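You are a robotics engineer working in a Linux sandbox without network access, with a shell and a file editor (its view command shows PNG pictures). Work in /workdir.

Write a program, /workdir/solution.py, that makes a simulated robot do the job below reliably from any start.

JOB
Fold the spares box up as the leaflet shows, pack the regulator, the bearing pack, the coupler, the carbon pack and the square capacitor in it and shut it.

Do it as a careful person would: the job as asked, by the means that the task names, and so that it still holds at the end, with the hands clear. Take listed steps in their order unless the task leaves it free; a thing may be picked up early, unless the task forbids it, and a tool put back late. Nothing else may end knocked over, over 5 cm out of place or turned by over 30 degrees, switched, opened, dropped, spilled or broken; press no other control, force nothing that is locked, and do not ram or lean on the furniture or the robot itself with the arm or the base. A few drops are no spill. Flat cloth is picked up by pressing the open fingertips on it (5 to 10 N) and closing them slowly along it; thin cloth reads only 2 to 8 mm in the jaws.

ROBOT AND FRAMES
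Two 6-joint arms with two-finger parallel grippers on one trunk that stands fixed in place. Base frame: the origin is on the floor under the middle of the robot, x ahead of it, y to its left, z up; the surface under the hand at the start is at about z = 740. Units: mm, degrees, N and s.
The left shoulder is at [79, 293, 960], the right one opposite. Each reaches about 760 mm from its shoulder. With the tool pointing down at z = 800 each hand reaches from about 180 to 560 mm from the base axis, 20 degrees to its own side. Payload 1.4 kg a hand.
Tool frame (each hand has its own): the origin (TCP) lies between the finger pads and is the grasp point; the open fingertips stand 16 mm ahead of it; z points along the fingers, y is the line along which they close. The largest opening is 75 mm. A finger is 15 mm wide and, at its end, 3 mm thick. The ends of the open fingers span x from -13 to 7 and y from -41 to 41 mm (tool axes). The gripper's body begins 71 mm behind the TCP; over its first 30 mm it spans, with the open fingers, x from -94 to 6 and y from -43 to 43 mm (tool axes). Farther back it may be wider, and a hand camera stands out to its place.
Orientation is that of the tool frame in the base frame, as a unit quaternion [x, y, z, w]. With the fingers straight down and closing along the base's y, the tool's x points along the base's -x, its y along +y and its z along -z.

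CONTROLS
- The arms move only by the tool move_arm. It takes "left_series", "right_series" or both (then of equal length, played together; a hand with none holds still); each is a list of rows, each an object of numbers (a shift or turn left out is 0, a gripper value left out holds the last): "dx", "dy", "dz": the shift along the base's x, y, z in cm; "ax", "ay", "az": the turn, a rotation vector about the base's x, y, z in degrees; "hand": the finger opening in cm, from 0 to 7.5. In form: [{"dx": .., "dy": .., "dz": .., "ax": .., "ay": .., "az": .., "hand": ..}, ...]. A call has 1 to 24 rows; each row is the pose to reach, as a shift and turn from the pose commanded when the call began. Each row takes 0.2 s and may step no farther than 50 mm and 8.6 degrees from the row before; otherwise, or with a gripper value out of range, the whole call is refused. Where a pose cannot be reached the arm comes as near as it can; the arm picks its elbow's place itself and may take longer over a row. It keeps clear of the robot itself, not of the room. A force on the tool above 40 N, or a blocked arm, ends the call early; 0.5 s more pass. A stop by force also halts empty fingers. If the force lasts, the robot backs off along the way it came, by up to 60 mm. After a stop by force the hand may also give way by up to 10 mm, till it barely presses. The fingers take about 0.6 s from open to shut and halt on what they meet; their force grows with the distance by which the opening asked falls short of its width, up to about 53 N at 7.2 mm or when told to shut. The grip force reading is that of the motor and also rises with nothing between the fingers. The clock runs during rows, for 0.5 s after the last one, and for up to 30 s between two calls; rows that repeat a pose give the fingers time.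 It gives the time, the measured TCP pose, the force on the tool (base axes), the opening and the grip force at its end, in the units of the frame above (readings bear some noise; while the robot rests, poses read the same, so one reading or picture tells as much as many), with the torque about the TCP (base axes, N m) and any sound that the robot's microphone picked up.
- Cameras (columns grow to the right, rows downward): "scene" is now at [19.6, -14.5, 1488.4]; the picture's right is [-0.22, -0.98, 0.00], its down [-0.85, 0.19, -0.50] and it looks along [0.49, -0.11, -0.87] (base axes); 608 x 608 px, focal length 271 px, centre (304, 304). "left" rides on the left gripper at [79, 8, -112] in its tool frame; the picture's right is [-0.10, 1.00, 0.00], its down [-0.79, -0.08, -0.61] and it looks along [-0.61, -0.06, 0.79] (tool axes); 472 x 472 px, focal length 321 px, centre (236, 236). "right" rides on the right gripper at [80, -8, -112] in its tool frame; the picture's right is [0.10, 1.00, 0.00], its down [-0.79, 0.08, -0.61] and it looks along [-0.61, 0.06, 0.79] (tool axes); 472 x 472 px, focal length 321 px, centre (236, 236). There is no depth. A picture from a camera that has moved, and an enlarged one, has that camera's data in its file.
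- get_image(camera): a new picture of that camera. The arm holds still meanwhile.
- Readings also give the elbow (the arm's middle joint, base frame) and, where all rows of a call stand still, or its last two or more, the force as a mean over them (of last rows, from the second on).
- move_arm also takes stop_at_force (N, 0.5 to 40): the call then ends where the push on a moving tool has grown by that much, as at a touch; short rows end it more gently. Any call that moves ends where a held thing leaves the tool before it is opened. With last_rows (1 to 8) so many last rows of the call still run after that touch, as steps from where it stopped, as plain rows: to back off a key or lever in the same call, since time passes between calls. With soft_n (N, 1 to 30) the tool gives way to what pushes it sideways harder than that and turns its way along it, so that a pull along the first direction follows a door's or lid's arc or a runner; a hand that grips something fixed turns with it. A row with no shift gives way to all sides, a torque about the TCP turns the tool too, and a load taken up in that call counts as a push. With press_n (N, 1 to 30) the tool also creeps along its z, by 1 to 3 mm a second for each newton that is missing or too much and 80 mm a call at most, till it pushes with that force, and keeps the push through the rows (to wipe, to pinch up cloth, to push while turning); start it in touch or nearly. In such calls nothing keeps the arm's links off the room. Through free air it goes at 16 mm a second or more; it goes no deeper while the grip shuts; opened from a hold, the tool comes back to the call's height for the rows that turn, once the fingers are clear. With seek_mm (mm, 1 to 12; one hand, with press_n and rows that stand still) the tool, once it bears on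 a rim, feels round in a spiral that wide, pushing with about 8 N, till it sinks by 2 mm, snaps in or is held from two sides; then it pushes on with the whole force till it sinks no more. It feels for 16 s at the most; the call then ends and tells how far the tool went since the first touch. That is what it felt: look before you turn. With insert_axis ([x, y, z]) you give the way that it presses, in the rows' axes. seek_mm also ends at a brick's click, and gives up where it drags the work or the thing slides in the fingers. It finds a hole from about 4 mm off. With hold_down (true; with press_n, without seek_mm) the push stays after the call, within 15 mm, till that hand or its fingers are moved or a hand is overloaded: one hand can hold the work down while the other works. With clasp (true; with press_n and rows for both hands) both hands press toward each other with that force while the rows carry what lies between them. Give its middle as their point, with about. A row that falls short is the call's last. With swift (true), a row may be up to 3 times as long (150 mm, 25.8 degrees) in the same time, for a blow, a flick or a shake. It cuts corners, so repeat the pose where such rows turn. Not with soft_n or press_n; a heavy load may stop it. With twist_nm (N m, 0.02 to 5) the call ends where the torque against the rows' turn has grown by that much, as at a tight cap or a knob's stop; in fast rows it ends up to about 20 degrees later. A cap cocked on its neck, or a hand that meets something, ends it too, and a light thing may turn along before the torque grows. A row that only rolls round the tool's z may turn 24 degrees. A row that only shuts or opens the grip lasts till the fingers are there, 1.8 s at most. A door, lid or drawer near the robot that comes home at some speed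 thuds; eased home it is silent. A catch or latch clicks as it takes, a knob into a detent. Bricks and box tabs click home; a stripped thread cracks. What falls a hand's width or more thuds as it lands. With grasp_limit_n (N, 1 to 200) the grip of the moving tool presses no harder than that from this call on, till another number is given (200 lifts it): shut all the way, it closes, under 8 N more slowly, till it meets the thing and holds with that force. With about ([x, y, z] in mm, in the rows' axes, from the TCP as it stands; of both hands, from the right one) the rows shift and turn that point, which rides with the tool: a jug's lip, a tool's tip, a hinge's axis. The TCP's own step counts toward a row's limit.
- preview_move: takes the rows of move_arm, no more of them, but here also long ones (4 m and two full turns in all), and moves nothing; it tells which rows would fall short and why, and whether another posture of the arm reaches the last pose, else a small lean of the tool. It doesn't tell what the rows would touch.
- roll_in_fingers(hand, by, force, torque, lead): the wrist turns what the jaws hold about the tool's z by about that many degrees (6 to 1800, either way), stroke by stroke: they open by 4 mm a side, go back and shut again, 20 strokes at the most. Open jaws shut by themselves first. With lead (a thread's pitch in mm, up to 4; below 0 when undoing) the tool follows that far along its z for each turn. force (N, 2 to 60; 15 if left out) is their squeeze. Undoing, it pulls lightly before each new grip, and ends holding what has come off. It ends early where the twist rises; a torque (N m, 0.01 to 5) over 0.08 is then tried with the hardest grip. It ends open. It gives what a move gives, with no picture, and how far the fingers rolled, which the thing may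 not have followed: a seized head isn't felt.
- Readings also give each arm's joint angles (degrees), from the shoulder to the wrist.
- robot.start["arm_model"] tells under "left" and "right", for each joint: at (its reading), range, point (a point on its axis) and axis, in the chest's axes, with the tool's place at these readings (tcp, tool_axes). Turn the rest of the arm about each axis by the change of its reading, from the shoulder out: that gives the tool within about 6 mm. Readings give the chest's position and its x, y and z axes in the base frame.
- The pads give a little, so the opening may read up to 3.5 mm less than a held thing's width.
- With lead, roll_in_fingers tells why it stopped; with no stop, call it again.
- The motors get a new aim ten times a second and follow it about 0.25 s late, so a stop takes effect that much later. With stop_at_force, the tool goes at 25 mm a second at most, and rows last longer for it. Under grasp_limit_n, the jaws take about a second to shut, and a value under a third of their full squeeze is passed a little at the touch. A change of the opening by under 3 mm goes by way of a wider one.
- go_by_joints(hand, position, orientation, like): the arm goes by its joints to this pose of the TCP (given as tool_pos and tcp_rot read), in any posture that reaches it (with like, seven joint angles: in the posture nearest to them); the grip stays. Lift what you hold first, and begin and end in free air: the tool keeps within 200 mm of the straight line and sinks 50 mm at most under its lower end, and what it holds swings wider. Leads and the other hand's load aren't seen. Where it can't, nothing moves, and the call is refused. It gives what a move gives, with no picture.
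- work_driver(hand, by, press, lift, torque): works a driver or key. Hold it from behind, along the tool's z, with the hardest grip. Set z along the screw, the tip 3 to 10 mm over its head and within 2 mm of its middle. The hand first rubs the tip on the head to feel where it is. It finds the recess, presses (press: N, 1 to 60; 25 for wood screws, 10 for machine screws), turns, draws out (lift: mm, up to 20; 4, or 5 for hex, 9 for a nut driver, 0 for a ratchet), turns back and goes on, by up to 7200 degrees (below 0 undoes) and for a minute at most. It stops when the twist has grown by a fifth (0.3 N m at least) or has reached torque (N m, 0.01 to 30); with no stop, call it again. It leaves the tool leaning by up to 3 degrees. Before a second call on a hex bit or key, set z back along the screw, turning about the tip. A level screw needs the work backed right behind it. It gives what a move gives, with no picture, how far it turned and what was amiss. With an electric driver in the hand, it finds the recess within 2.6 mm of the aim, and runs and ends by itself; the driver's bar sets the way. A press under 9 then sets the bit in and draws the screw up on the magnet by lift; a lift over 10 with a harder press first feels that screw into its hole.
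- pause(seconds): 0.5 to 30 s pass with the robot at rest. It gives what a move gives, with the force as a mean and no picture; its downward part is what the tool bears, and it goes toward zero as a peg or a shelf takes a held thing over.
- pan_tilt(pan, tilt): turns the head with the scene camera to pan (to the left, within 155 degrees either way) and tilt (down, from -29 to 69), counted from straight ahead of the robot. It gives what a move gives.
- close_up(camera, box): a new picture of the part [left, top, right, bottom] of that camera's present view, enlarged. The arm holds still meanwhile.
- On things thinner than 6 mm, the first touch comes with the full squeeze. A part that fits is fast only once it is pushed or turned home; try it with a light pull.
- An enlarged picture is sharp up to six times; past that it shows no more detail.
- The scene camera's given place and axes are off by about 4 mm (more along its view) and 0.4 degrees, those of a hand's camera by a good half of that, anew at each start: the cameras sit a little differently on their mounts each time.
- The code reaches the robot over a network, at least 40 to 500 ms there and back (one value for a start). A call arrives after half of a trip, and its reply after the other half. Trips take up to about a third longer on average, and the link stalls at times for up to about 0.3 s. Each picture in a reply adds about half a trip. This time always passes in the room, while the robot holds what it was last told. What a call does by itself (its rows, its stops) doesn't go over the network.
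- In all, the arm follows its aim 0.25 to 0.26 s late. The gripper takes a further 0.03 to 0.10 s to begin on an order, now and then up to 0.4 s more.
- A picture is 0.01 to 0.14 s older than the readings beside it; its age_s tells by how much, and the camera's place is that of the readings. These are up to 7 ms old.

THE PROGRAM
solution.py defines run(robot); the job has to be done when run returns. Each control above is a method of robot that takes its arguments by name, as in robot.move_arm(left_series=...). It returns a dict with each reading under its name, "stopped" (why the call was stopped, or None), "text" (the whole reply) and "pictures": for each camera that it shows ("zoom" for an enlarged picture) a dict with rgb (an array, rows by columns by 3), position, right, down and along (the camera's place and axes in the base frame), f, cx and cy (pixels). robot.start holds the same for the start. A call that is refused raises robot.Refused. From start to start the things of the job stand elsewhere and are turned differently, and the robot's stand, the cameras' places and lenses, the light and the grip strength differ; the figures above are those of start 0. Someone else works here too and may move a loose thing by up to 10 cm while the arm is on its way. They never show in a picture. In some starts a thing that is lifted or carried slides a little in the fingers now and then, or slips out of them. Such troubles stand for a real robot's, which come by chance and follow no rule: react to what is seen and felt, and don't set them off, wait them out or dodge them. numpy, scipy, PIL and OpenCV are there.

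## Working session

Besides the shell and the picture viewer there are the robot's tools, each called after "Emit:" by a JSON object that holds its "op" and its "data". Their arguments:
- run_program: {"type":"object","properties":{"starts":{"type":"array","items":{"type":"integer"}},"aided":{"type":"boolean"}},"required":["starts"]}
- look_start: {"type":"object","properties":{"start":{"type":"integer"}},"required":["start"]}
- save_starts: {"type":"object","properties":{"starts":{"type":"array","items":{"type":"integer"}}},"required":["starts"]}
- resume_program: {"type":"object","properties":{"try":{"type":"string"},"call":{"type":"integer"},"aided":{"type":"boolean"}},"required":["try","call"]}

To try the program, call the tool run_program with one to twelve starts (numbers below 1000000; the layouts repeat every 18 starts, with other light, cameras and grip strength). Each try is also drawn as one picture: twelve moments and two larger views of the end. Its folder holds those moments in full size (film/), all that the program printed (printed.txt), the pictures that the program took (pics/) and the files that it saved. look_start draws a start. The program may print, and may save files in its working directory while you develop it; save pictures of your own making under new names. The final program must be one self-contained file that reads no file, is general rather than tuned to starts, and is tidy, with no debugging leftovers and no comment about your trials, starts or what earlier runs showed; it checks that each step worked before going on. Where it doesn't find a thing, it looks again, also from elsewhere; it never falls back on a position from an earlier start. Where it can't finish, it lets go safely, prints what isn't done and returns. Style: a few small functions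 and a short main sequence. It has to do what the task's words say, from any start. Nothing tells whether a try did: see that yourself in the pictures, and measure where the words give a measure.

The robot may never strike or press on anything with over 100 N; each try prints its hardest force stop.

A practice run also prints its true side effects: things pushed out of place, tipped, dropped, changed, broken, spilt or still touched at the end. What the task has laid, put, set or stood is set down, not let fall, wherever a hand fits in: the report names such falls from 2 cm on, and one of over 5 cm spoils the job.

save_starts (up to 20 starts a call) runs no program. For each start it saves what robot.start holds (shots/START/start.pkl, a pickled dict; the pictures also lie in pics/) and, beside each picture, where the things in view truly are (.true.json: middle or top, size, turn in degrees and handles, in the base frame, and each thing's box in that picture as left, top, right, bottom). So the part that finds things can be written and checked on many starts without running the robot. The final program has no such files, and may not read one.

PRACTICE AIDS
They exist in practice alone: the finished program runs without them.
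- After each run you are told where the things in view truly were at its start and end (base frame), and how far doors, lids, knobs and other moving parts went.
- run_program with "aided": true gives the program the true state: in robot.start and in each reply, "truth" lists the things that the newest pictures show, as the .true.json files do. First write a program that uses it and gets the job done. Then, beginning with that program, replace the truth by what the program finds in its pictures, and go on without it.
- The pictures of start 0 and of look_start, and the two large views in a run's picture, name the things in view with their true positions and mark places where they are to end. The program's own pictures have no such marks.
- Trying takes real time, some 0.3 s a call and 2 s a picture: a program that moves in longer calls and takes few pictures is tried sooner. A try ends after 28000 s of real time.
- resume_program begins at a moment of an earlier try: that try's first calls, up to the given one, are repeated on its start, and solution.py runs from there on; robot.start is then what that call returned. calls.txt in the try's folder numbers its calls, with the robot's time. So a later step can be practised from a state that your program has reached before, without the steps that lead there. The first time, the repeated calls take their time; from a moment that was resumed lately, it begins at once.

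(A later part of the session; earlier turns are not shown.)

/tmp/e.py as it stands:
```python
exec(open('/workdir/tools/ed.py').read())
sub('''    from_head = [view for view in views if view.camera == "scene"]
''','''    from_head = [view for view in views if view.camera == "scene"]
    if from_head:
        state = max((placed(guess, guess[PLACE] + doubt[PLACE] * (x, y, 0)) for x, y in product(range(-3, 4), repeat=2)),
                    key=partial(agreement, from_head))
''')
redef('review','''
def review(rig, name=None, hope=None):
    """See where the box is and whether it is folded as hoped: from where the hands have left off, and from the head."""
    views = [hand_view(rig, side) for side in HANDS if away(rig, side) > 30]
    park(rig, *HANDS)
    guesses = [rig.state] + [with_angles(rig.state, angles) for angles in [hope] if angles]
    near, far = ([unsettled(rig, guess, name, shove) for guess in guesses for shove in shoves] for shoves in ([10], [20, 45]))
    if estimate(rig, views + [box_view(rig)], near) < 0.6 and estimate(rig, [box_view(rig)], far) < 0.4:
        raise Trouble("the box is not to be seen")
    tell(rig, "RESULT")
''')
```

```bash
cd /workdir && cat src/survey.py src/pack.py
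```

```text
def grid(low, high, cell, height=TABLE):
    x, y = np.mgrid[low[0]:high[0]:cell, low[1]:high[1]:cell]
    return np.dstack([x, y, np.full(x.shape, height)])


def seen_on(view, state, points):
    """The logarithms of the colours that a picture shows at a grid of points, and where it shows any."""
    pixels = view.project(state, points)
    return np.log(sample(view.smooth, pixels, 0) + 8), sample(view.covered, pixels, 1) == 0


def opened(mask, size):
    return cv2.morphologyEx(mask.astype(np.uint8), cv2.MORPH_OPEN, np.ones((size, size))) > 0


def largest(mask):
    labels = cv2.connectedComponents(mask.astype(np.uint8))[1]
    return mask & (labels == np.bincount(labels[mask], minlength=1).argmax())


def inwards(mask):
    return cv2.distanceTransform(mask.astype(np.uint8), cv2.DIST_L2, 5)


CELL = 4
MAP = grid((-200, -1000), (1200, 1000), CELL)


def cells_of(points):
    cell = np.clip(np.round((points - MAP[0, 0])[..., :2] / CELL), 0, np.subtract(MAP.shape[:2], 1)).astype(int)
    return cell[..., 0], cell[..., 1]


class Room:
    """The table as the head sees it: its near edge, its walls, the card, and whatever else stands on it."""

    def __init__(self, view, state):
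        colour, self.known = seen_on(view, state, MAP)
        red, green, blue = cv2.GaussianBlur(colour, (0, 0), 1).transpose(2, 0, 1)
        near = self.known & (MAP[..., 0] > 200) & (np.hypot(MAP[..., 0], MAP[..., 1]) < 800)
        bare = near & (red - green < np.quantile((red - green)[near], 0.2))
        redder, browner = (shade - np.median(shade[bare]) for shade in (red - green, red - blue))
        seeds = 1 * opened(abs(redder) < 0.045, 3) + 2 * opened(abs(redder) > 0.08, 2)
        regions = cv2.watershed(np.exp(colour).clip(0, 255).astype(np.uint8), np.where(self.known, seeds, 2).astype(np.int32))
        self.bare = opened(regions == 1, 3)
        self.square_up(MAP[opened(self.bare, 7) & (MAP[..., 0] > PLATE[1][0])])
        self.card = largest(opened(self.known & (browner > 0.3) & (self.inside_edge(MAP) > 8) & (self.off_walls(MAP) > 8), 3))
        self.open = (cv2.GaussianBlur((self.bare | self.card) * 1.0, (0, 0), 35 / CELL) > 0.3) & (self.inside_edge(MAP) > 0)
        self.parts, self.clear = {}, np.full(self.bare.shape, 999.0)

    def square_up(self, cells):
        """Find the rectangle whose sides the bare table follows farthest."""
        ways = rot(Z, np.arange(0, 360, 0.5)) @ X
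        ahead = cells[::2] @ ways.T
        ends = np.sort(ahead, axis=0)[-8]
        length = (ahead > ends - 12).sum(0) * 2 * CELL**2 / 12
        sides = np.arange(0, 720, 180) + length.reshape(4, -1).sum(0).argmax()
        front = sides[ends[sides].argmin()]
        self.edge = ways[front], ends[front]
        self.walls = [(ways[i], ends[i]) for i in sides if i != front and length[i] > 300]

    def chart(self, covered):
        """Note how far each cell is from the things that must be left alone."""
        taken = opened(self.known & ~self.bare & ~covered & (self.inside_edge(MAP) > 12) & (self.off_walls(MAP) > 12), 5)
        self.clear = CELL * (inwards(~taken) - inwards(taken))

    def inside_edge(self, points):
        return self.edge[1] - points @ self.edge[0]

    def off_walls(self, points):
        return np.min([end - points @ way for way, end in self.walls + [(Z, 3000)]], axis=0)

    def distance(self, points):
        """The distance to the walls and to other things, taken to rise at 60 degrees from where they are seen to begin."""
        return np.minimum(self.off_walls(points) + 5, 0.87 * self.clear[cells_of(points)] + 0.5 * (points[..., 2] - TABLE))

    def things(self):
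        parts = list(self.parts.values())
        return (np.array([part.centre for part in parts]),
                np.array([np.hypot(*part.size[:2]) / 2 - 4 for part in parts])) if parts else None


def find_blank(room):
    """The place and turn at which the flat blank covers the most card and the least bare table."""
    found, worth = [], (room.card * 1.0 - room.bare).astype(np.float32)
    for yaw in np.arange(-180, 180, 2) + heading(room.edge[0]) % 360:
        shape = panel_at(grid((-340, -340), (341, 341), CELL) @ rot(Z, yaw)) >= 0
        cover = cv2.filter2D(worth, -1, shape.astype(np.float32), borderType=cv2.BORDER_CONSTANT)
        found.append((cover.max(), *MAP.reshape(-1, 3)[cover.argmax(), :2], yaw))
    return max(found)[1:]


# The parts in their order: length, width and height of the body, colour, and place in the box.
Kind = namedtuple("Kind", "size colour berth")
KINDS = {"regulator": Kind((44, 44, 21), "white", (-44, 41)), "bearing pack": Kind((40, 40, 18), "blue", (-46, -31)),
         "coupler": Kind((40, 40, 17), "black", (2, 5)), "carbon pack": Kind((50, 28, 20), "green", (45, -33)),
         "square capacitor": Kind((38, 20, 28), "black", (48, 43))}
Part = namedtuple("Part", "centre yaw size score", defaults=(1,))


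def corners_of(name, part):
    ring = polar(0.5, np.arange(0, 360, 15)) if name == "coupler" else span(-0.5, 0.5, -0.5, 0.5)
    return part.centre + np.array([(x, y, z) for x, y in ring for z in (-0.5, 0.5)]) * part.size @ rot(Z, part.yaw).T


def likeness(colour, cell, tint):
    """How much each cell of a map looks like a part of this colour, from 0 to 1."""
    red, green, blue = colour.transpose(2, 0, 1)
    ground = cv2.medianBlur((colour * 45).astype(np.uint8), int(60 / cell) * 2 + 1) / 45
    lighter, grey = green - ground[..., 1], np.interp(np.ptp(colour, axis=2), (0.3, 0.42), (1, 0))
    plain = {"white": np.interp(lighter, (0.05, 0.2), (0, 1)) * grey, "black": np.interp(lighter, (-0.45, -0.2), (1, 0)) * grey}
    if tint in plain:
        return plain[tint]
    greener = green - red - np.maximum(ground[..., 1] - ground[..., 0], 0.05)
    hue = np.minimum(blue - green - 0.12, blue - red - 0.15) if tint == "blue" else np.minimum(greener, green - blue + 0.15)
    hue = np.interp(hue, (0.08, 0.2), (0, 1))
    return np.maximum(hue, sum(plain.values()) * (inwards(~opened(hue > 0.5, int(6 / cell))) < 15 / cell))


def edge_ways(image, strong):
    """For each cell, how sharp an edge runs there, split by the way that it faces."""
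    dx, dy = np.gradient(np.atleast_3d(image), axis=(0, 1))
    ways = np.dstack([(dx * dx - dy * dy).sum(2), 2 * (dx * dy).sum(2)])
    return ways / (np.linalg.norm(ways, axis=2, keepdims=True) + strong**2)


def stencil(name, part, eye, cell, half):
    """What a part looks like in a level map through its middle: the edges of its outline and top, and its colour inside but not around."""
    sight = corners_of(name, part) - eye
    spots = (eye + sight * (part.centre[2] - eye[2]) / sight[:, 2:] - part.centre)[:, 1::-1] / cell + half
    shape, top = (cv2.fillConvexPoly(np.zeros((2 * half + 1,) * 2), cv2.convexHull(np.int32(corners * 16)), 1, shift=4)
                  for corners in (spots, spots[1::2]))
    edges, around = edge_ways(cv2.GaussianBlur(np.dstack([shape, top]), (0, 0), 1), 0.3), (shape == 0) & (inwards(shape == 0) < 7 / cell)
    return np.dstack([edges / np.linalg.norm(edges, axis=2).sum(), shape / shape.sum() - around / around.sum()])


def sightings(rig, view, name, about, radius, cell=1.0):
    """The places near a point of the table where a part may lie, the best fit first."""
    size, half, slack = KINDS[name].size, int(52 / cell), int(14 / cell)
    points = grid(about - radius - 70, about + radius + 70, cell, TABLE + size[2] / 2)
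    colour, known = seen_on(view, rig.state, points)
    marks = np.dstack([edge_ways(colour, 0.06), likeness(colour, cell, KINDS[name].colour)]) * known[..., None]
    blobs = cv2.GaussianBlur(marks[..., 2], (0, 0), 11 / cell) - cv2.GaussianBlur(marks[..., 2], (0, 0), 24 / cell)
    blobs *= (np.linalg.norm((points - about)[..., :2], axis=2) < radius) & (rig.room.open & (rig.room.clear > 0))[cells_of(points)]
    for part in (part for key, part in rig.room.parts.items() if key != name):
        blobs *= np.linalg.norm(points - part.centre, axis=2) > 22
    peaks = np.argwhere((blobs == cv2.dilate(blobs, np.ones((slack, slack)))) & (blobs > 0.1))
    found, eye = [], view.pose(rig.state)[0]
    for i, j in peaks:
        near, fits = marks[i - half - slack:i + half + slack + 1, j - half - slack:j + half + slack + 1].astype(np.float32), []
        for yaw in [0] if name == "coupler" else range(0, 90 if size[0] == size[1] else 180, int(4 * cell)):
            shape = stencil(name, Part(points[i, j], yaw, size), eye, cell, half).astype(np.float32)
            _, score, _, (dj, di) = cv2.minMaxLoc(cv2.matchTemplate(near, shape, cv2.TM_CCORR))
            fits.append(Part(points[i + di - slack, j + dj - slack], yaw, size, score / 2))
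        found.append(best(fits))
    return sorted(found, key=lambda part: -part.score)


def lookout(side, spot):
    """A high pose from which a hand's camera sees a spot on the table."""
    way = (spot - BASE[side]) * (1, 1, 0)
    short = np.linalg.norm(way) - np.clip(np.linalg.norm(way) - 130, 290, 470)
    axes = leaning(side, spot, np.degrees(np.arctan2(short + 80, 330)) - 20) @ rot(Z, heading(way)) @ DOWN
    return Step(spot - short * unit(way) + 200 * Z, axes, 75)


def lookouts(rig):
    """Pictures of the table in reach: from the head, then from each hand and the head as the arms swing about."""
    reach = MAP[rig.room.bare & (np.min([np.linalg.norm(MAP - BASE[side], axis=2) for side in HANDS], axis=0) < 800)
                & (MAP[..., 0] > PLATE[1][0])]
    yield scene_view(rig, reach)
    for side, pan in product(HANDS, (-25, 25)):
        pose = lookout(side, BASE[side] + rot(Z, pan) @ X * 500)
        if ease(rig, side, [pose], card_spots(rig.state)) > 0:
            travel(rig, side, pose)
            views = hand_view(rig, side), scene_view(rig, reach)
            park(rig, side)
            yield from views


def locate(rig, name):
    """Find a part anywhere on the table. Near where it was last seen, less likeness will do."""
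    for view in lookouts(rig):
        found = [part for rough in sightings(rig, view, name, np.array([450, 0, TABLE]), 680, 2.5)[:3] if rough.score > 0.25
                 for part in sightings(rig, scene_view(rig, rough.centre[None]) if view.camera == "scene" else view, name, rough.centre, 25)]
        [note(rig, f"{name[:3]} {part.score:.2f}", part=(name, part)) for part in sorted(found, key=lambda p: -p.score)[:1]]
        last = rig.room.parts.get(name)
        found = [part._replace(score=part.score + 0.12 * bool(last and np.linalg.norm(part.centre - last.centre) < 110)) for part in found]
        if found and best(found).score > 0.45:
            rig.room.parts[name] = best(found)
            return
    raise Trouble(f"the {name} is not to be seen")


def find_box(rig, name):
    """Find the box wherever there is card on the table, however it is turned."""
    card = MAP[Room(picture(rig, "scene"), rig.state).card]
    middle = on_panels(placed(rig.state, 0 * Z), SPOT_PANEL, SPOTS).mean(0)
    places = [(*(card.mean(0) - rot(Z, yaw) @ middle)[:2], yaw) for yaw in rig.state[2] + np.arange(-150, 181, 30) if len(card)]
    priors = [unsettled(rig, placed(rig.state, place), name, 25) for place in places]
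    if not priors or estimate(rig, [scene_view(rig, np.r_[card + 40 * (X + Y), card - 40 * (X + Y)])], priors) < 0.4:
        raise Trouble("the box is not to be seen")


def survey(rig):
    """Draw the arms back and find the table, the blank and the parts."""
    for side, pan in zip(HANDS, (-5, -45)):
        rig.move(side, [parked(side, pan)], 40)
    for _ in range(2):
        rig.overview = picture(rig, "scene")
        rig.room = Room(rig.overview, rig.state)
        park(rig, *HANDS)
    rig.state[PLACE] = find_blank(rig.room)
    for name in reversed(KINDS):
        locate(rig, name)
    covered = CELL * inwards(panel_at((MAP - (*rig.state[:2], 0)) @ rot(Z, rig.state[2])) < 0) < 14
    rig.room.chart(covered | (cdist(MAP.reshape(-1, 3), rig.room.things()[0]).min(1) < 48).reshape(covered.shape))
    if estimate(rig, [box_view(rig)]) < 0.35:
        raise Trouble("the blank is not to be seen")


def calibrate(rig):
    """Let each hand look at the blank from afar and from close by, to learn how far it is from where it reads."""
    for side in HANDS:
        views = [picture(rig, side)]
        travel(rig, side, lookout(side, panel_frames(rig.state)["floor"][1]))
        rig.arms[side].camera_shift = camera_shift(views + [hand_view(rig, side), View(rig, side, rig.robot.start["pictures"][side])])
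        estimate(rig, [hand_view(rig, side)])
        for rolls in ((-60, -30), (30, 60)):
            plan = plans(rig, rig.state, hold_path, dict(HOLDS, y=(-110, -50), roll=rolls), sides=[side])[0]
            travel(rig, side, raised(plan.path(rig.state)[0][0], 50)._replace(width=75))
            estimate(rig, [hand_view(rig, side)])
        park(rig, side)
        note(rig, f"{rig.state[ERROR[side]]} {rig.state[MOUNT[side]]} {rig.arms[side].camera_shift}")


def reach_path(state, side, part, lean, turn, twist=0, tilt=0, short=0, goal=None, goals=None):
    """Jaws come down on both sides of a part, where it lies or where it is to lie."""
    axes = rot(Z, part.yaw + turn + twist) @ rot(Y, -lean) @ rot(Z, tilt) @ DOWN
    if goals is None:
        foot = part.centre - part.size[2] / 2 * Z
        width = np.minimum(75, np.where(turn % 180, *part.size[:2]) + 25 + 0.7 * np.abs(twist + 0.75 * tilt))
    else:
        foot, width = goals[np.int_(goal)], part.size[0] + 8
    up = max(7, part.size[2] - 16) + abs(lean) / 16 + np.abs(tilt) / 6
    low = Step(foot + (9 - np.asarray(short))[..., None] * axes[..., 2] * (1, 1, 0) + np.multiply.outer(up, Z), axes, width)
    return [raised(drawn_back(low, 45), 45), raised(drawn_back(low, 15), 30), low],


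LEANS = (-15, 0, 12, 22, 30, 36)
SQUARE = dict(turn=(0, 90, 180, 270), twist=(0, -8, 8))
ANYHOW = dict(SQUARE, twist=range(-40, 41, 8), tilt=(0, -20, 20), short=(0, 5, 10))


@contextmanager
def ignoring(rig, *names):
    """Leave parts out of the things to keep clear of."""
    parts = rig.room.parts
    rig.room.parts = {name: part for name, part in parts.items() if name not in names}
    try:
        yield parts[names[0]]
    finally:
        rig.room.parts = parts


def takes(name, choices):
    """The sets of choices for taking a part up. Along its length it is only taken squarely."""
    length, width, _ = KINDS[name].size
    if name == "coupler":
        return [dict(choices, turn=range(0, 360, 10), twist=[0])]
    return [choices] if length == width else [dict(choices, turn=(0, 180)), dict(SQUARE, turn=(90, 270), short=(0, 5))]


def plan_carry(rig, state, name, goals=None):
    """The easiest plans to take a part up and to set it down level, in its berth or else at one of some places."""
    if goals is None:
        goals, picks, puts, leans = berth(state, name), SQUARE, SQUARE, LEANS
    else:
        picks, puts, leans = ANYHOW, dict(turn=range(0, 360, 15)), LEANS + (43, 48, 52, 55)
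    found = []
    with ignoring(rig, name) as part:
        for side, lean in product(HANDS, leans):
            pick = put = best(plans(rig, state, partial(reach_path, part=part, lean=lean), choices, sides=[side])[0]
                              for choices in takes(name, picks))
            if pick.score > -15:
                how = dict(part=part._replace(yaw=state[2]), lean=lean, tilt=pick.path.keywords.get("tilt", 0), goals=goals)
                put = plans(rig, state, partial(reach_path, **how), dict(puts, goal=range(len(goals))), sides=[side])[0]
            found.append((min(pick.score, put.score, 8) - abs(lean - 15) / 8, (pick, put)))
    return max(found, key=lambda way: way[0])[1]


def aim_at(rig, name, part, pick):
    """Hover over a part until it is seen to lie still where the jaws are aimed, and tell where that is."""
    planned = part
    for tries in range(5):
        head = pick.path(rig.state, part=part)[0][0]
        rig.move(pick.side, [head], 15) if tries else travel(rig, pick.side, head)
        seen = sight_part(rig, pick.side, name, planned)
        period = 90 if part.size[0] == part.size[1] else 180
        twist = (name != "coupler") * ((seen.yaw - planned.yaw + period / 2) % period - period / 2)
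        if np.linalg.norm(seen.centre - planned.centre) > 30 or abs(twist) > 15:
            break
        part, moved = seen._replace(yaw=planned.yaw + twist), np.linalg.norm(seen.centre - part.centre)
        if tries and moved < 4:
            return part
    raise Trouble(f"the {name} has moved")


def sight_part(rig, side, name, part):
    """Where a hand sees a part. The flatter it looks, the less it is trusted for the distance."""
    view = hand_view(rig, side)
    found, sight = sightings(rig, view, name, part.centre, 45), unit(part.centre - view.pose(rig.state)[0]) * (1, 1, 0)
    if not found or found[0].score < 0.3:
        raise Trouble(f"the {name} is not under the hand")
    seen = found[0]._replace(centre=found[0].centre - sight * np.clip(sight @ (found[0].centre - part.centre), -15, 15) * (sight @ sight))
    note(rig, f"h{seen.score:.2f}", part=(name, seen))
    return seen


def carry(rig, name, pick, place):
    """Take a part up and set it down elsewhere."""
    side, arm = pick.side, rig.arms[pick.side]
    show(pick, place)
    if worst((pick, place)) < -15:
        raise Trouble(f"the {name} is out of reach")

    def holding(steps, pace, rest=0):
        rig.move(side, [step._replace(width=0) for step in steps], pace, grip=25, rest=rest)
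        note(rig, f"w{arm.opening:.0f}")
        if arm.opening < 12:
            raise Trouble(f"the {name} is not in the jaws")
    with ignoring(rig, name) as part:
        high, low, down = pick.path(rig.state, part=aim_at(rig, name, part, pick))[0]
        rig.move(side, [low, down], 12)
        holding([down], 12, rest=12)
        holding([low, high], 20)
        travel(rig, side, place.path(rig.state)[0][0]._replace(width=0), grip=25)
        if to_box(rig, rig.tool(side).tip[None]) < 55:
            estimate(rig, [hand_view(rig, side), box_view(rig)], [unsettled(rig, rig.state, None, 10)])
        high, low, down = place.path(rig.state)[0]
        holding([low, down, down._replace(force=-2 * Z)], 10)
        rig.move(side, [step._replace(width=arm.opening + 12) for step in [down] * 4 + [low, high]], 12)
    goal = place.path.keywords["goals"][int(place.path.keywords["goal"])]
    rig.room.parts[name] = sight_part(rig, side, name, part._replace(centre=goal + part.size[2] / 2 * Z))


def to_box(rig, points, stops=()):
    """How far spots on the table are from the box, seen from above, where it stands and on its way through some stops."""
    stops = np.array([rig.state[PLACE]] * 2 + list(stops))
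    states = [placed(rig.state, place) for place in np.unique(np.linspace(stops[:-1], stops[1:], 5).reshape(-1, 3), axis=0)]
    return np.min([cdist(points[:, :2], np.r_[on_panels(state, SPOT_PANEL, SPOTS), [state[PLACE]]][:, :2]).min(1) for state in states], 0)


def to_shoulders(spots):
    return cdist(spots, list(BASE.values()))


def sight_room(rig, state, spots):
    """How well the box keeps clear of the lines along which the head and the nearer hand look at spots on the table."""
    far = to_shoulders(spots)
    back = np.array(list(BASE.values()))[far.argmin(1)] + np.outer(np.interp(far.min(1), (550, 730), (490, 110)), Z)
    lines = spots + np.multiply.outer(np.arange(30, 220, 20), unit(np.array([back - spots, rig.overview.eye - spots])))
    return cdist(lines.reshape(-1, 3), on_panels(state, SPOT_PANEL, SPOTS)).min(1).reshape(-1, len(spots)).min(0) - 30


def free_places(rig, name):
    """The places where a part would lie clear of everything else."""
    spots, others = MAP[::5, ::5].reshape(-1, 3), [part.centre for key, part in rig.room.parts.items() if key != name]
    return spots[(rig.room.distance(spots) > 50) & (rig.room.inside_edge(spots) > 45) & rig.room.known[cells_of(spots)]
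                 & (cdist(spots, others).min(1) > 72) & (to_shoulders(spots).min(1) < 700) & (to_box(rig, spots) > 50)]


def clear_away(rig, name, stops):
    """Set a part aside if it lies on the blank or in the way that the box is to take."""
    spots = np.r_[[rig.room.parts[name].centre], free_places(rig, name)]
    worth = (np.minimum(to_box(rig, spots, stops), 65) + 2 * np.minimum(to_box(rig, spots), 65)
             - np.linalg.norm(spots - spots[0], axis=1) / 25 - np.maximum(to_shoulders(spots).min(1), 640) / 6)
    spots = spots[np.argsort(-worth)[:min(60, np.sum(worth > worth[0] + 15))]]
    for first in range(0, len(spots), 5):
        team = plan_carry(rig, rig.state, name, spots[first:first + 5])
        if worst(team) > -2:
            return carry(rig, name, *team)


def berth(state, name):
    R, t = panel_frames(state)["floor"]
    return (t + R @ (*KINDS[name].berth, CARD / 2))[None]


def pack_planner(rig):
    """A planner for reaching every part's place in the box with a hand that leans little."""
    def planner(state):
        room = min(rig.room.inside_edge(panel_frames(state)["floor"][1]) - 95, *sight_room(rig, state, rig.room.things()[0]))
        return [Plan(room, None, None)] + [
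            plans(rig, state, partial(reach_path, part=part._replace(yaw=state[2]), lean=22, goals=berth(state, name)),
                  dict(SQUARE, goal=[0]), sides=[HANDS[to_shoulders([part.centre]).argmin()]])[0]
            for name, part in rig.room.parts.items()]
    return planner


def in_box(rig, name):
    R, t = panel_frames(rig.state)["floor"]
    return np.all(np.abs((corners_of(name, rig.room.parts[name]) - t) @ R)[:, :2] < (92, 82))


def pack(rig, name):
    """Put a part in its place in the box, or else where it can be taken up in a better way."""
    review(rig)
    if not in_box(rig, name):
        team = plan_carry(rig, rig.state, name)
        if worst(team) < -2:
            spots = free_places(rig, name)
            spots = spots[np.argsort(to_shoulders(spots).max(1) - 2 * np.minimum(to_box(rig, spots), 90) - 999 * (sight_room(rig, rig.state, spots) > 0))]
            team = plan_carry(rig, rig.state, name, spots[:36:3])
        carry(rig, name, *team)
```

```bash
cd /workdir && cat src/main.py src/dev.py src/e.py; cat tools/r.sh tools/g.sh tools/sum.py; ls; ls runs 2>/dev/null | tail -20
```

```text
def fold(rig, name, least, way, tries=5, clicks=0, **how):
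    """Work on a flap in some way until it rests at this angle at least, and so many tabs have clicked."""
    setbacks = 0
    while (before := flap(rig.state, name)[1]) < least or rig.clicks < clicks:
        if not tries:
            raise Trouble(f"the {name} does not stay folded")
        stage(rig, way, name)
        try:
            hope = way(rig, name, **how)
        except Trouble as trouble:
            print(f"{name}: {trouble}")
            hope = withdraw(rig)
        review(rig, name, hope)
        tries, setbacks = tries - 1, setbacks + (flap(rig.state, name)[1] < before + 2)
        rig.setbacks = setbacks
    rig.setbacks = 0


def handle(rig, name, way, done, tries=6):
    """Move a part in some way until that has worked, and find it anew after any mishap."""
    for _ in range(tries):
        stage(rig, way, name)
        try:
            way(rig, name)
            park(rig, *HANDS)
            if done(name):
                return
        except Trouble as trouble:
            print(trouble)
            withdraw(rig)
            park(rig, *HANDS)
            locate(rig, name)
    raise Trouble(f"the {name} could not be moved")


def clear_table(rig, stops=((380, -110, 115), (380, -110, 175))):
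    for name in 2 * sorted(set(KINDS) - set(rig.packed), key=lambda name: to_box(rig, rig.room.parts[name].centre[None])):
        handle(rig, name, partial(clear_away, stops=stops), bool)


def easiest_first(rig, names, planner):
    left = list(names)
    while left:
        left.sort(key=lambda name: worst(planner(rig, name)(rig.state)))
        yield left.pop()


def raise_side(rig, name):
    return peel(rig, name) if rig.state[ANGLE[name]] < 11 else squeeze(rig, name, 152)


def fold_sides(rig):
    for name in easiest_first(rig, SIDES, peel_planner):
        fold(rig, name, 81, raise_side, tries=12)


def fold_ears(rig, least=80):
    for name in easiest_first(rig, [name for name in EARS if rig.state[ANGLE[name]] < least], ear_planner):
        fold(rig, name, 80, push_ear)


def fold_front(rig):
    if rig.state[ANGLE["wall top"]] < 20:
        fold_ears(rig, 70)
        fold(rig, "front wall", 9, bow, peak=55)
    fold(rig, "wall top", 20, snap)
    fold(rig, "wall top", 58, squeeze, tries=6, peak=130)
    fold(rig, "front wall", 30, raise_wall)
    fold(rig, "wall top", 170, roll_wall, clicks=2)


def fold_lid(rig):
    if rig.state[ANGLE["back wall"]] < 8:
        fold_ears(rig, 72)
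    fold(rig, "back wall", 16, bow, peak=70)
    for name in easiest_first(rig, WINGS + ["lid flap"], grab_planner):
        fold(rig, name, 20, grab)
    for less in (0, 3, 3):
        fold(rig, "lid flap", 58 - less, squeeze, peak=120)
        for name in WINGS:
            fold(rig, name, 91 - less, squeeze, tries=7, peak=162)


def pack_parts(rig):
    arrange(rig, pack_planner(rig))
    for name in KINDS:
        if name not in rig.packed:
            handle(rig, name, pack, partial(in_box, rig))
            rig.packed.append(name)


def shut_lid(rig):
    review(rig)
    fold(rig, "lid", 85, shut, tries=3)


def attempt(rig, work):
    """Do one stage of the job, letting go and looking anew after any mishap, and tell whether it got done."""
    for _ in range(3):
        try:
            work(rig)
            return True
        except Exception as trouble:
            print(trouble)
            note(rig, "ATTEMPT")
            with suppress(Exception):
                withdraw(rig)
                review(rig)
    return False


STAGES = survey, calibrate, clear_table, fold_sides, fold_ears, fold_front, fold_lid, pack_parts, shut_lid


def run(robot):
    rig, left = Rig(robot), list(STAGES)
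    while left and attempt(rig, left[0]):
        left.pop(0)
    undone = ", ".join(work.__name__.replace("_", " ") for work in left)
    print(f"Not done: {undone}." if left else "The box is folded, packed and shut.")


# ---- development only
import pickle, json, copy, time as _t
np.set_printoptions(precision=1, suppress=True, linewidth=200)
class Spy:
    def __init__(s, robot, n=0): s.r=robot; s.n=n; s.start=robot.start; s.Refused=robot.Refused; s.T={}; s.log=open('log.jsonl','w'); s.marks=open('marks.pkl','wb'); s.note(robot.start)
    def note(s, r):
        s.fresh={t['name']:t for t in r.get('truth',[])}; s.T.update(s.fresh); s.last=r
    def __getattr__(s, name):
        def f(**k):
            s.n+=1; r=getattr(s.r,name)(**k)
            if name!='preview_move':
                s.note(r); [print('  SOUND',s.n,k,v) for k,v in r.items() if 'sound' in k or 'hear' in k]; d={a:v for a,v in r.items() if a!='pictures'}; d.update(n=s.n,call=name)
                if 'rig' in s.__dict__: d['arms']={h:{a:getattr(x,a) for a in('goal','load','told','way')} for h,x in s.rig.arms.items()}; d['state']=s.rig.state
                s.log.write(json.dumps(d,default=lambda a:a.tolist())+'\n'); s.log.flush()
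            return r
        return f
def short(n): return ''.join(w[0] for w in n.split())
def true_state(rig):
    T=rig.robot.T; s=rig.state.copy()
    if 'spares box' in T: b=T['spares box']; s[:3]=*b['centre'][:2],s[2]+(b['yaw']-s[2]+180)%360-180
    for n,i in ANGLE.items():
        if 'spares box '+n in T: s[i]=T['spares box '+n]['now']
    return s
SEEN={}
def tell(rig,tag='',side=None):
    T=rig.robot.T; b=T.get('spares box',{}); x=''
    if side: a=rig.arms[side]; B=rot(Z,-rig.state[2]); I=lambda v:np.round(v).astype(int); x=f"w{a.opening:.0f} g{a.grip:.0f} F{I(-B@a.force)} at{I(B@(rig.tool(side).tip-[*rig.state[:2],TABLE]))} dp{I(B@(forward(side,a.q)[0]-forward(side,a.goal)[0]))}"
    print(f"[{rig.robot.n}] {tag} {x} box {[int(v) for v in b.get('centre',[])[:2]+[b.get('yaw',0)]]}{' tilt%d'%b['tilt'] if b.get('tilt') else ''} "+' '.join(f"{short(n[11:])}={t['now']:.0f}" for n,t in sorted(T.items()) if abs(t.get('now',0)-SEEN.get(n,0))>.9)); SEEN.update({n:t['now'] for n,t in T.items() if abs(t.get('now',0)-SEEN.get(n,0))>.9})
def mark(rig):
    d={k:v for k,v in rig.__dict__.items() if k not in('robot','arms','overview','room')}; d['parts']={k:tuple(v) for k,v in rig.room.parts.items()} if getattr(rig,'room',None) else {}
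    pickle.dump((rig.robot.n,d,{h:a.__dict__ for h,a in rig.arms.items()},None),rig.robot.marks); rig.robot.marks.flush()
def begin(robot,saved=None):
    rig=Rig.__new__(Rig)
    if saved:
        import glob
        f=open(glob.glob('/workdir/runs/%s*/marks.pkl'%saved[0])[0],'rb'); M={}
        try:
            while 1: m=pickle.load(f); M[m[0]]=m[1:]
        except EOFError: pass
        d,arms,ov=M[saved[1]]; rig.__dict__.update(d); rig.robot=Spy(robot,saved[1]); rig.arms={}
        for h in arms: rig.arms[h]=Arm.__new__(Arm); rig.arms[h].__dict__.update(arms[h]); rig.arms[h].grip=0; rig.arms[h].unsure=False
        rig.overview=View.__new__(View); rig.room=Room.__new__(Room); rig.overview.__dict__,rig.room.__dict__=pickle.load(open(glob.glob('/workdir/runs/%s*/room.pkl'%saved[0])[0],'rb')); rig.room.parts={k:Part(*v) for k,v in d['parts'].items()}; keep(rig)
    else:
        rig.__init__(Spy(robot)); rig.overview=View(rig,'scene',robot.start['pictures']['scene'])
    rig.robot.rig=rig
    return rig
_move=Rig.move
def _m(s,*a,**k):
    mark(s); r=_move(s,*a,**k); mark(s); return r
Rig.move=_m
def show(*ps): print('  plan',' | '.join(f"{p.side[0]}{p.score:.0f} "+' '.join(f'{k[:2]}={v:.0f}' for k,v in p.path.keywords.items() if isinstance(v,(float,int))) for p in ps if p.path))
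def stage(rig,way,name): way=getattr(way,'func',way); mark(rig); rig.way=way.__name__; rig.name=name; print(f'\n== [{rig.robot.n}] {way.__name__} {name}',end=' ',flush=True)
def judge(rig,share):
    if OFFLINE: return
    T=true_state(rig); d=rig.state-T; rig.offs=getattr(rig,'offs',[])+[d[:3]]; dp=d[:3]-np.median(rig.offs[-9:],0)
    bad=' '.join(f"{short(n)}{T[i]:.0f}>{rig.state[i]:.0f}" for n,i in ANGLE.items() if abs(d[i])>(12 if 'ear' in n else 6))
    if bad or share<.5 or np.abs(dp).max()>4: print(f"<{rig.robot.n} k{share:.1f} {bad}{dp.round().astype(int) if np.abs(dp).max()>4 else ''}>",end=' ')
def now(rig,name): return round(rig.robot.fresh.get('spares box '+name,{}).get('now',-1))
def keep(rig): pickle.dump((rig.overview.__dict__,dict(rig.room.__dict__,parts={})),open('room.pkl','wb')); mark(rig)
def note(rig,text,part=None):
    if text=='ATTEMPT': import sys,traceback; e=sys.exception(); text+=' %r %s'%(e,[(f.name,f.lineno) for f in traceback.extract_tb(e.__traceback__)][-3:])
    t=rig.robot.fresh.get(part[0]) if part and part[1] else None
    print(text,np.r_[(part[1].centre-t['centre'])[:2],(part[1].yaw-t['yaw']+45)%90-45].round().astype(int) if t else '',end='; ')
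_vi=View.__init__
def _v(s,rig,camera,picture):
    _vi(s,rig,camera,picture); r=rig.robot
    if isinstance(r,Spy) and hasattr(rig,'state') and r.n and not OFFLINE:
        if 'views' not in r.__dict__: r.views=open('views.pkl','wb')
        pickle.dump(dict(n=r.n,camera=camera,pic=dict(picture,rgb=cv2.imencode('.png',np.asarray(picture['rgb']))[1]),arms={h:(a.q,a.opening) for h,a in rig.arms.items()},
                         state=rig.state,spread=rig.spread,truth=r.fresh,way=getattr(rig,'way',''),name=getattr(rig,'name',''),tag='review' if any(f.function=='review' for f in __import__('inspect').stack(0)) else '',shift={h:a.camera_shift for h,a in rig.arms.items()},parts={k:tuple(v) for k,v in rig.room.parts.items()} if getattr(rig,'room',None) else {}),r.views); r.views.flush()
View.__init__=_v; OFFLINE=False
SENSE = {"left": np.array([-1, 1, 1, 1, -1, -1]), "right": np.ones(6)}
ZERO = np.array([0, 0, 90, 0, 90, 0])
def run(robot):
    import traceback, contextlib
    saved=SAVED if robot.start.get('clock',9)>1 else None
    rig=begin(robot,saved); msg='DONE'
    with open('dbg.txt','w',buffering=1) as f, contextlib.redirect_stdout(f):
        for g in STAGES[saved[2]+1 if saved else 0:LAST+1]:
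            if not attempt(rig,g): msg='END '+g.__name__; print(msg); break
            if g is survey: keep(rig)
        T=rig.robot.T; print('\nFINAL',' '.join(f"{short(n[11:])}:{t['now']:.0f}" for n,t in sorted(T.items()) if 'now' in t))
    print(msg,'cpu %.0f'%_t.process_time())
SAVED=None; LAST=9
# r.sh RUN CALL STAGE LAST [extra python] : set up a resume
d=$(ls -d /workdir/runs/$1* | head -1); c=$(python3 - <<E
import json
c=None
for l in open('$d/log.jsonl'):
    d=json.loads(l)
    if d['n']<=$2 and d.get('clock'): c=d['clock']
print(c)
E
)
sed -i '/^SAVED/,$d' /workdir/src/e.py; echo "SAVED=('$(basename $d)',$2,$3); LAST=$4" >> /workdir/src/e.py; echo "$5" >> /workdir/src/e.py; sh /workdir/b.sh; grep "^ *$2\b" $d/calls.txt | cut -c1-80; echo clock $c
# g.sh RUN n0 n1 [width]
sh /workdir/tools/d.sh $1 . 3000 | sed -E 's/ F\[[^]]*\]//g; s/\[[0-9]+\] grab w/w/g; s/RESULT //g; s/\(the readings.*measured one//; s/ [lr][fb]e[-0-9]+>[-0-9]+//g; s/<[0-9]+ k(0.[7-9]|1.0)>//g' | awk -F'[][]' -v a=$2 -v b=$3 '$2>=a && $2<=b' | cut -c1-${4:-600}
# sum.py RUN : one short entry per op
import sys,glob,re
for f in sorted(glob.glob(f'/workdir/runs/{sys.argv[1]}*/dbg.txt')):
    ops=re.sub(r'\s+',' ',open(f).read()).split('== '); out=[]; T={}; last=''
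    for op in ops[1:]:
        m=re.match(r'\[(\d+)\] (\w+) ((?:[a-z]+ ?)*?)(?= ?(plan|\[|<|$|the |END|[a-z ]+:))',op)
        if not m: out.append('?'+op[:40]); continue
        sh=''.join(w[0] for w in m[3].split()[:3]); T.update(re.findall(r' ([a-z]+)=(-?\d+)',' '.join(re.findall(r'box \[[^\]]*\]((?: tilt\d+)?(?: [a-z]+=-?\d+)*)',op))))
        if m[2]=='clear_away' and 'plan' not in op: continue
        ex='>'*(op.count('RESULT')-(m[2] not in('pack','clear_away')))+''.join(c for k,c in(('passed its limit','F'),("robot's body",'B'),('short by','R'),('has moved','M'),('not in the jaws','J'),('not under','U'),('not where','W'),('no room','N'),('blocked','K'),('ATTEMPT','!A!')) if k in op)+('~' if '<' in op else '')+'c'*op.count('click')
        key=m[2][:5].strip('_')+':'+sh; out.append(('' if key==last else f' {m[1]}{key} ')+T.get(sh,'')*(m[2] not in('pack','clear_away'))+ex+','); last=key
    print('##',f.split('/')[-2],''.join(out),*re.findall(r'(?:END|FINAL).{0,150}',ops[-1]))
b.sh
pics
runs
shots
solution.py
src
start0
tools
view
086_start20
086_start21
086_start23
086_start30
087_start18
088_start18
089_start21
090_start18
091_start22
091_start24
091_start25
091_start26
091_start27
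091_start28
091_start29
091_start31
091_start32
091_start33
091_start34
091_start35
```

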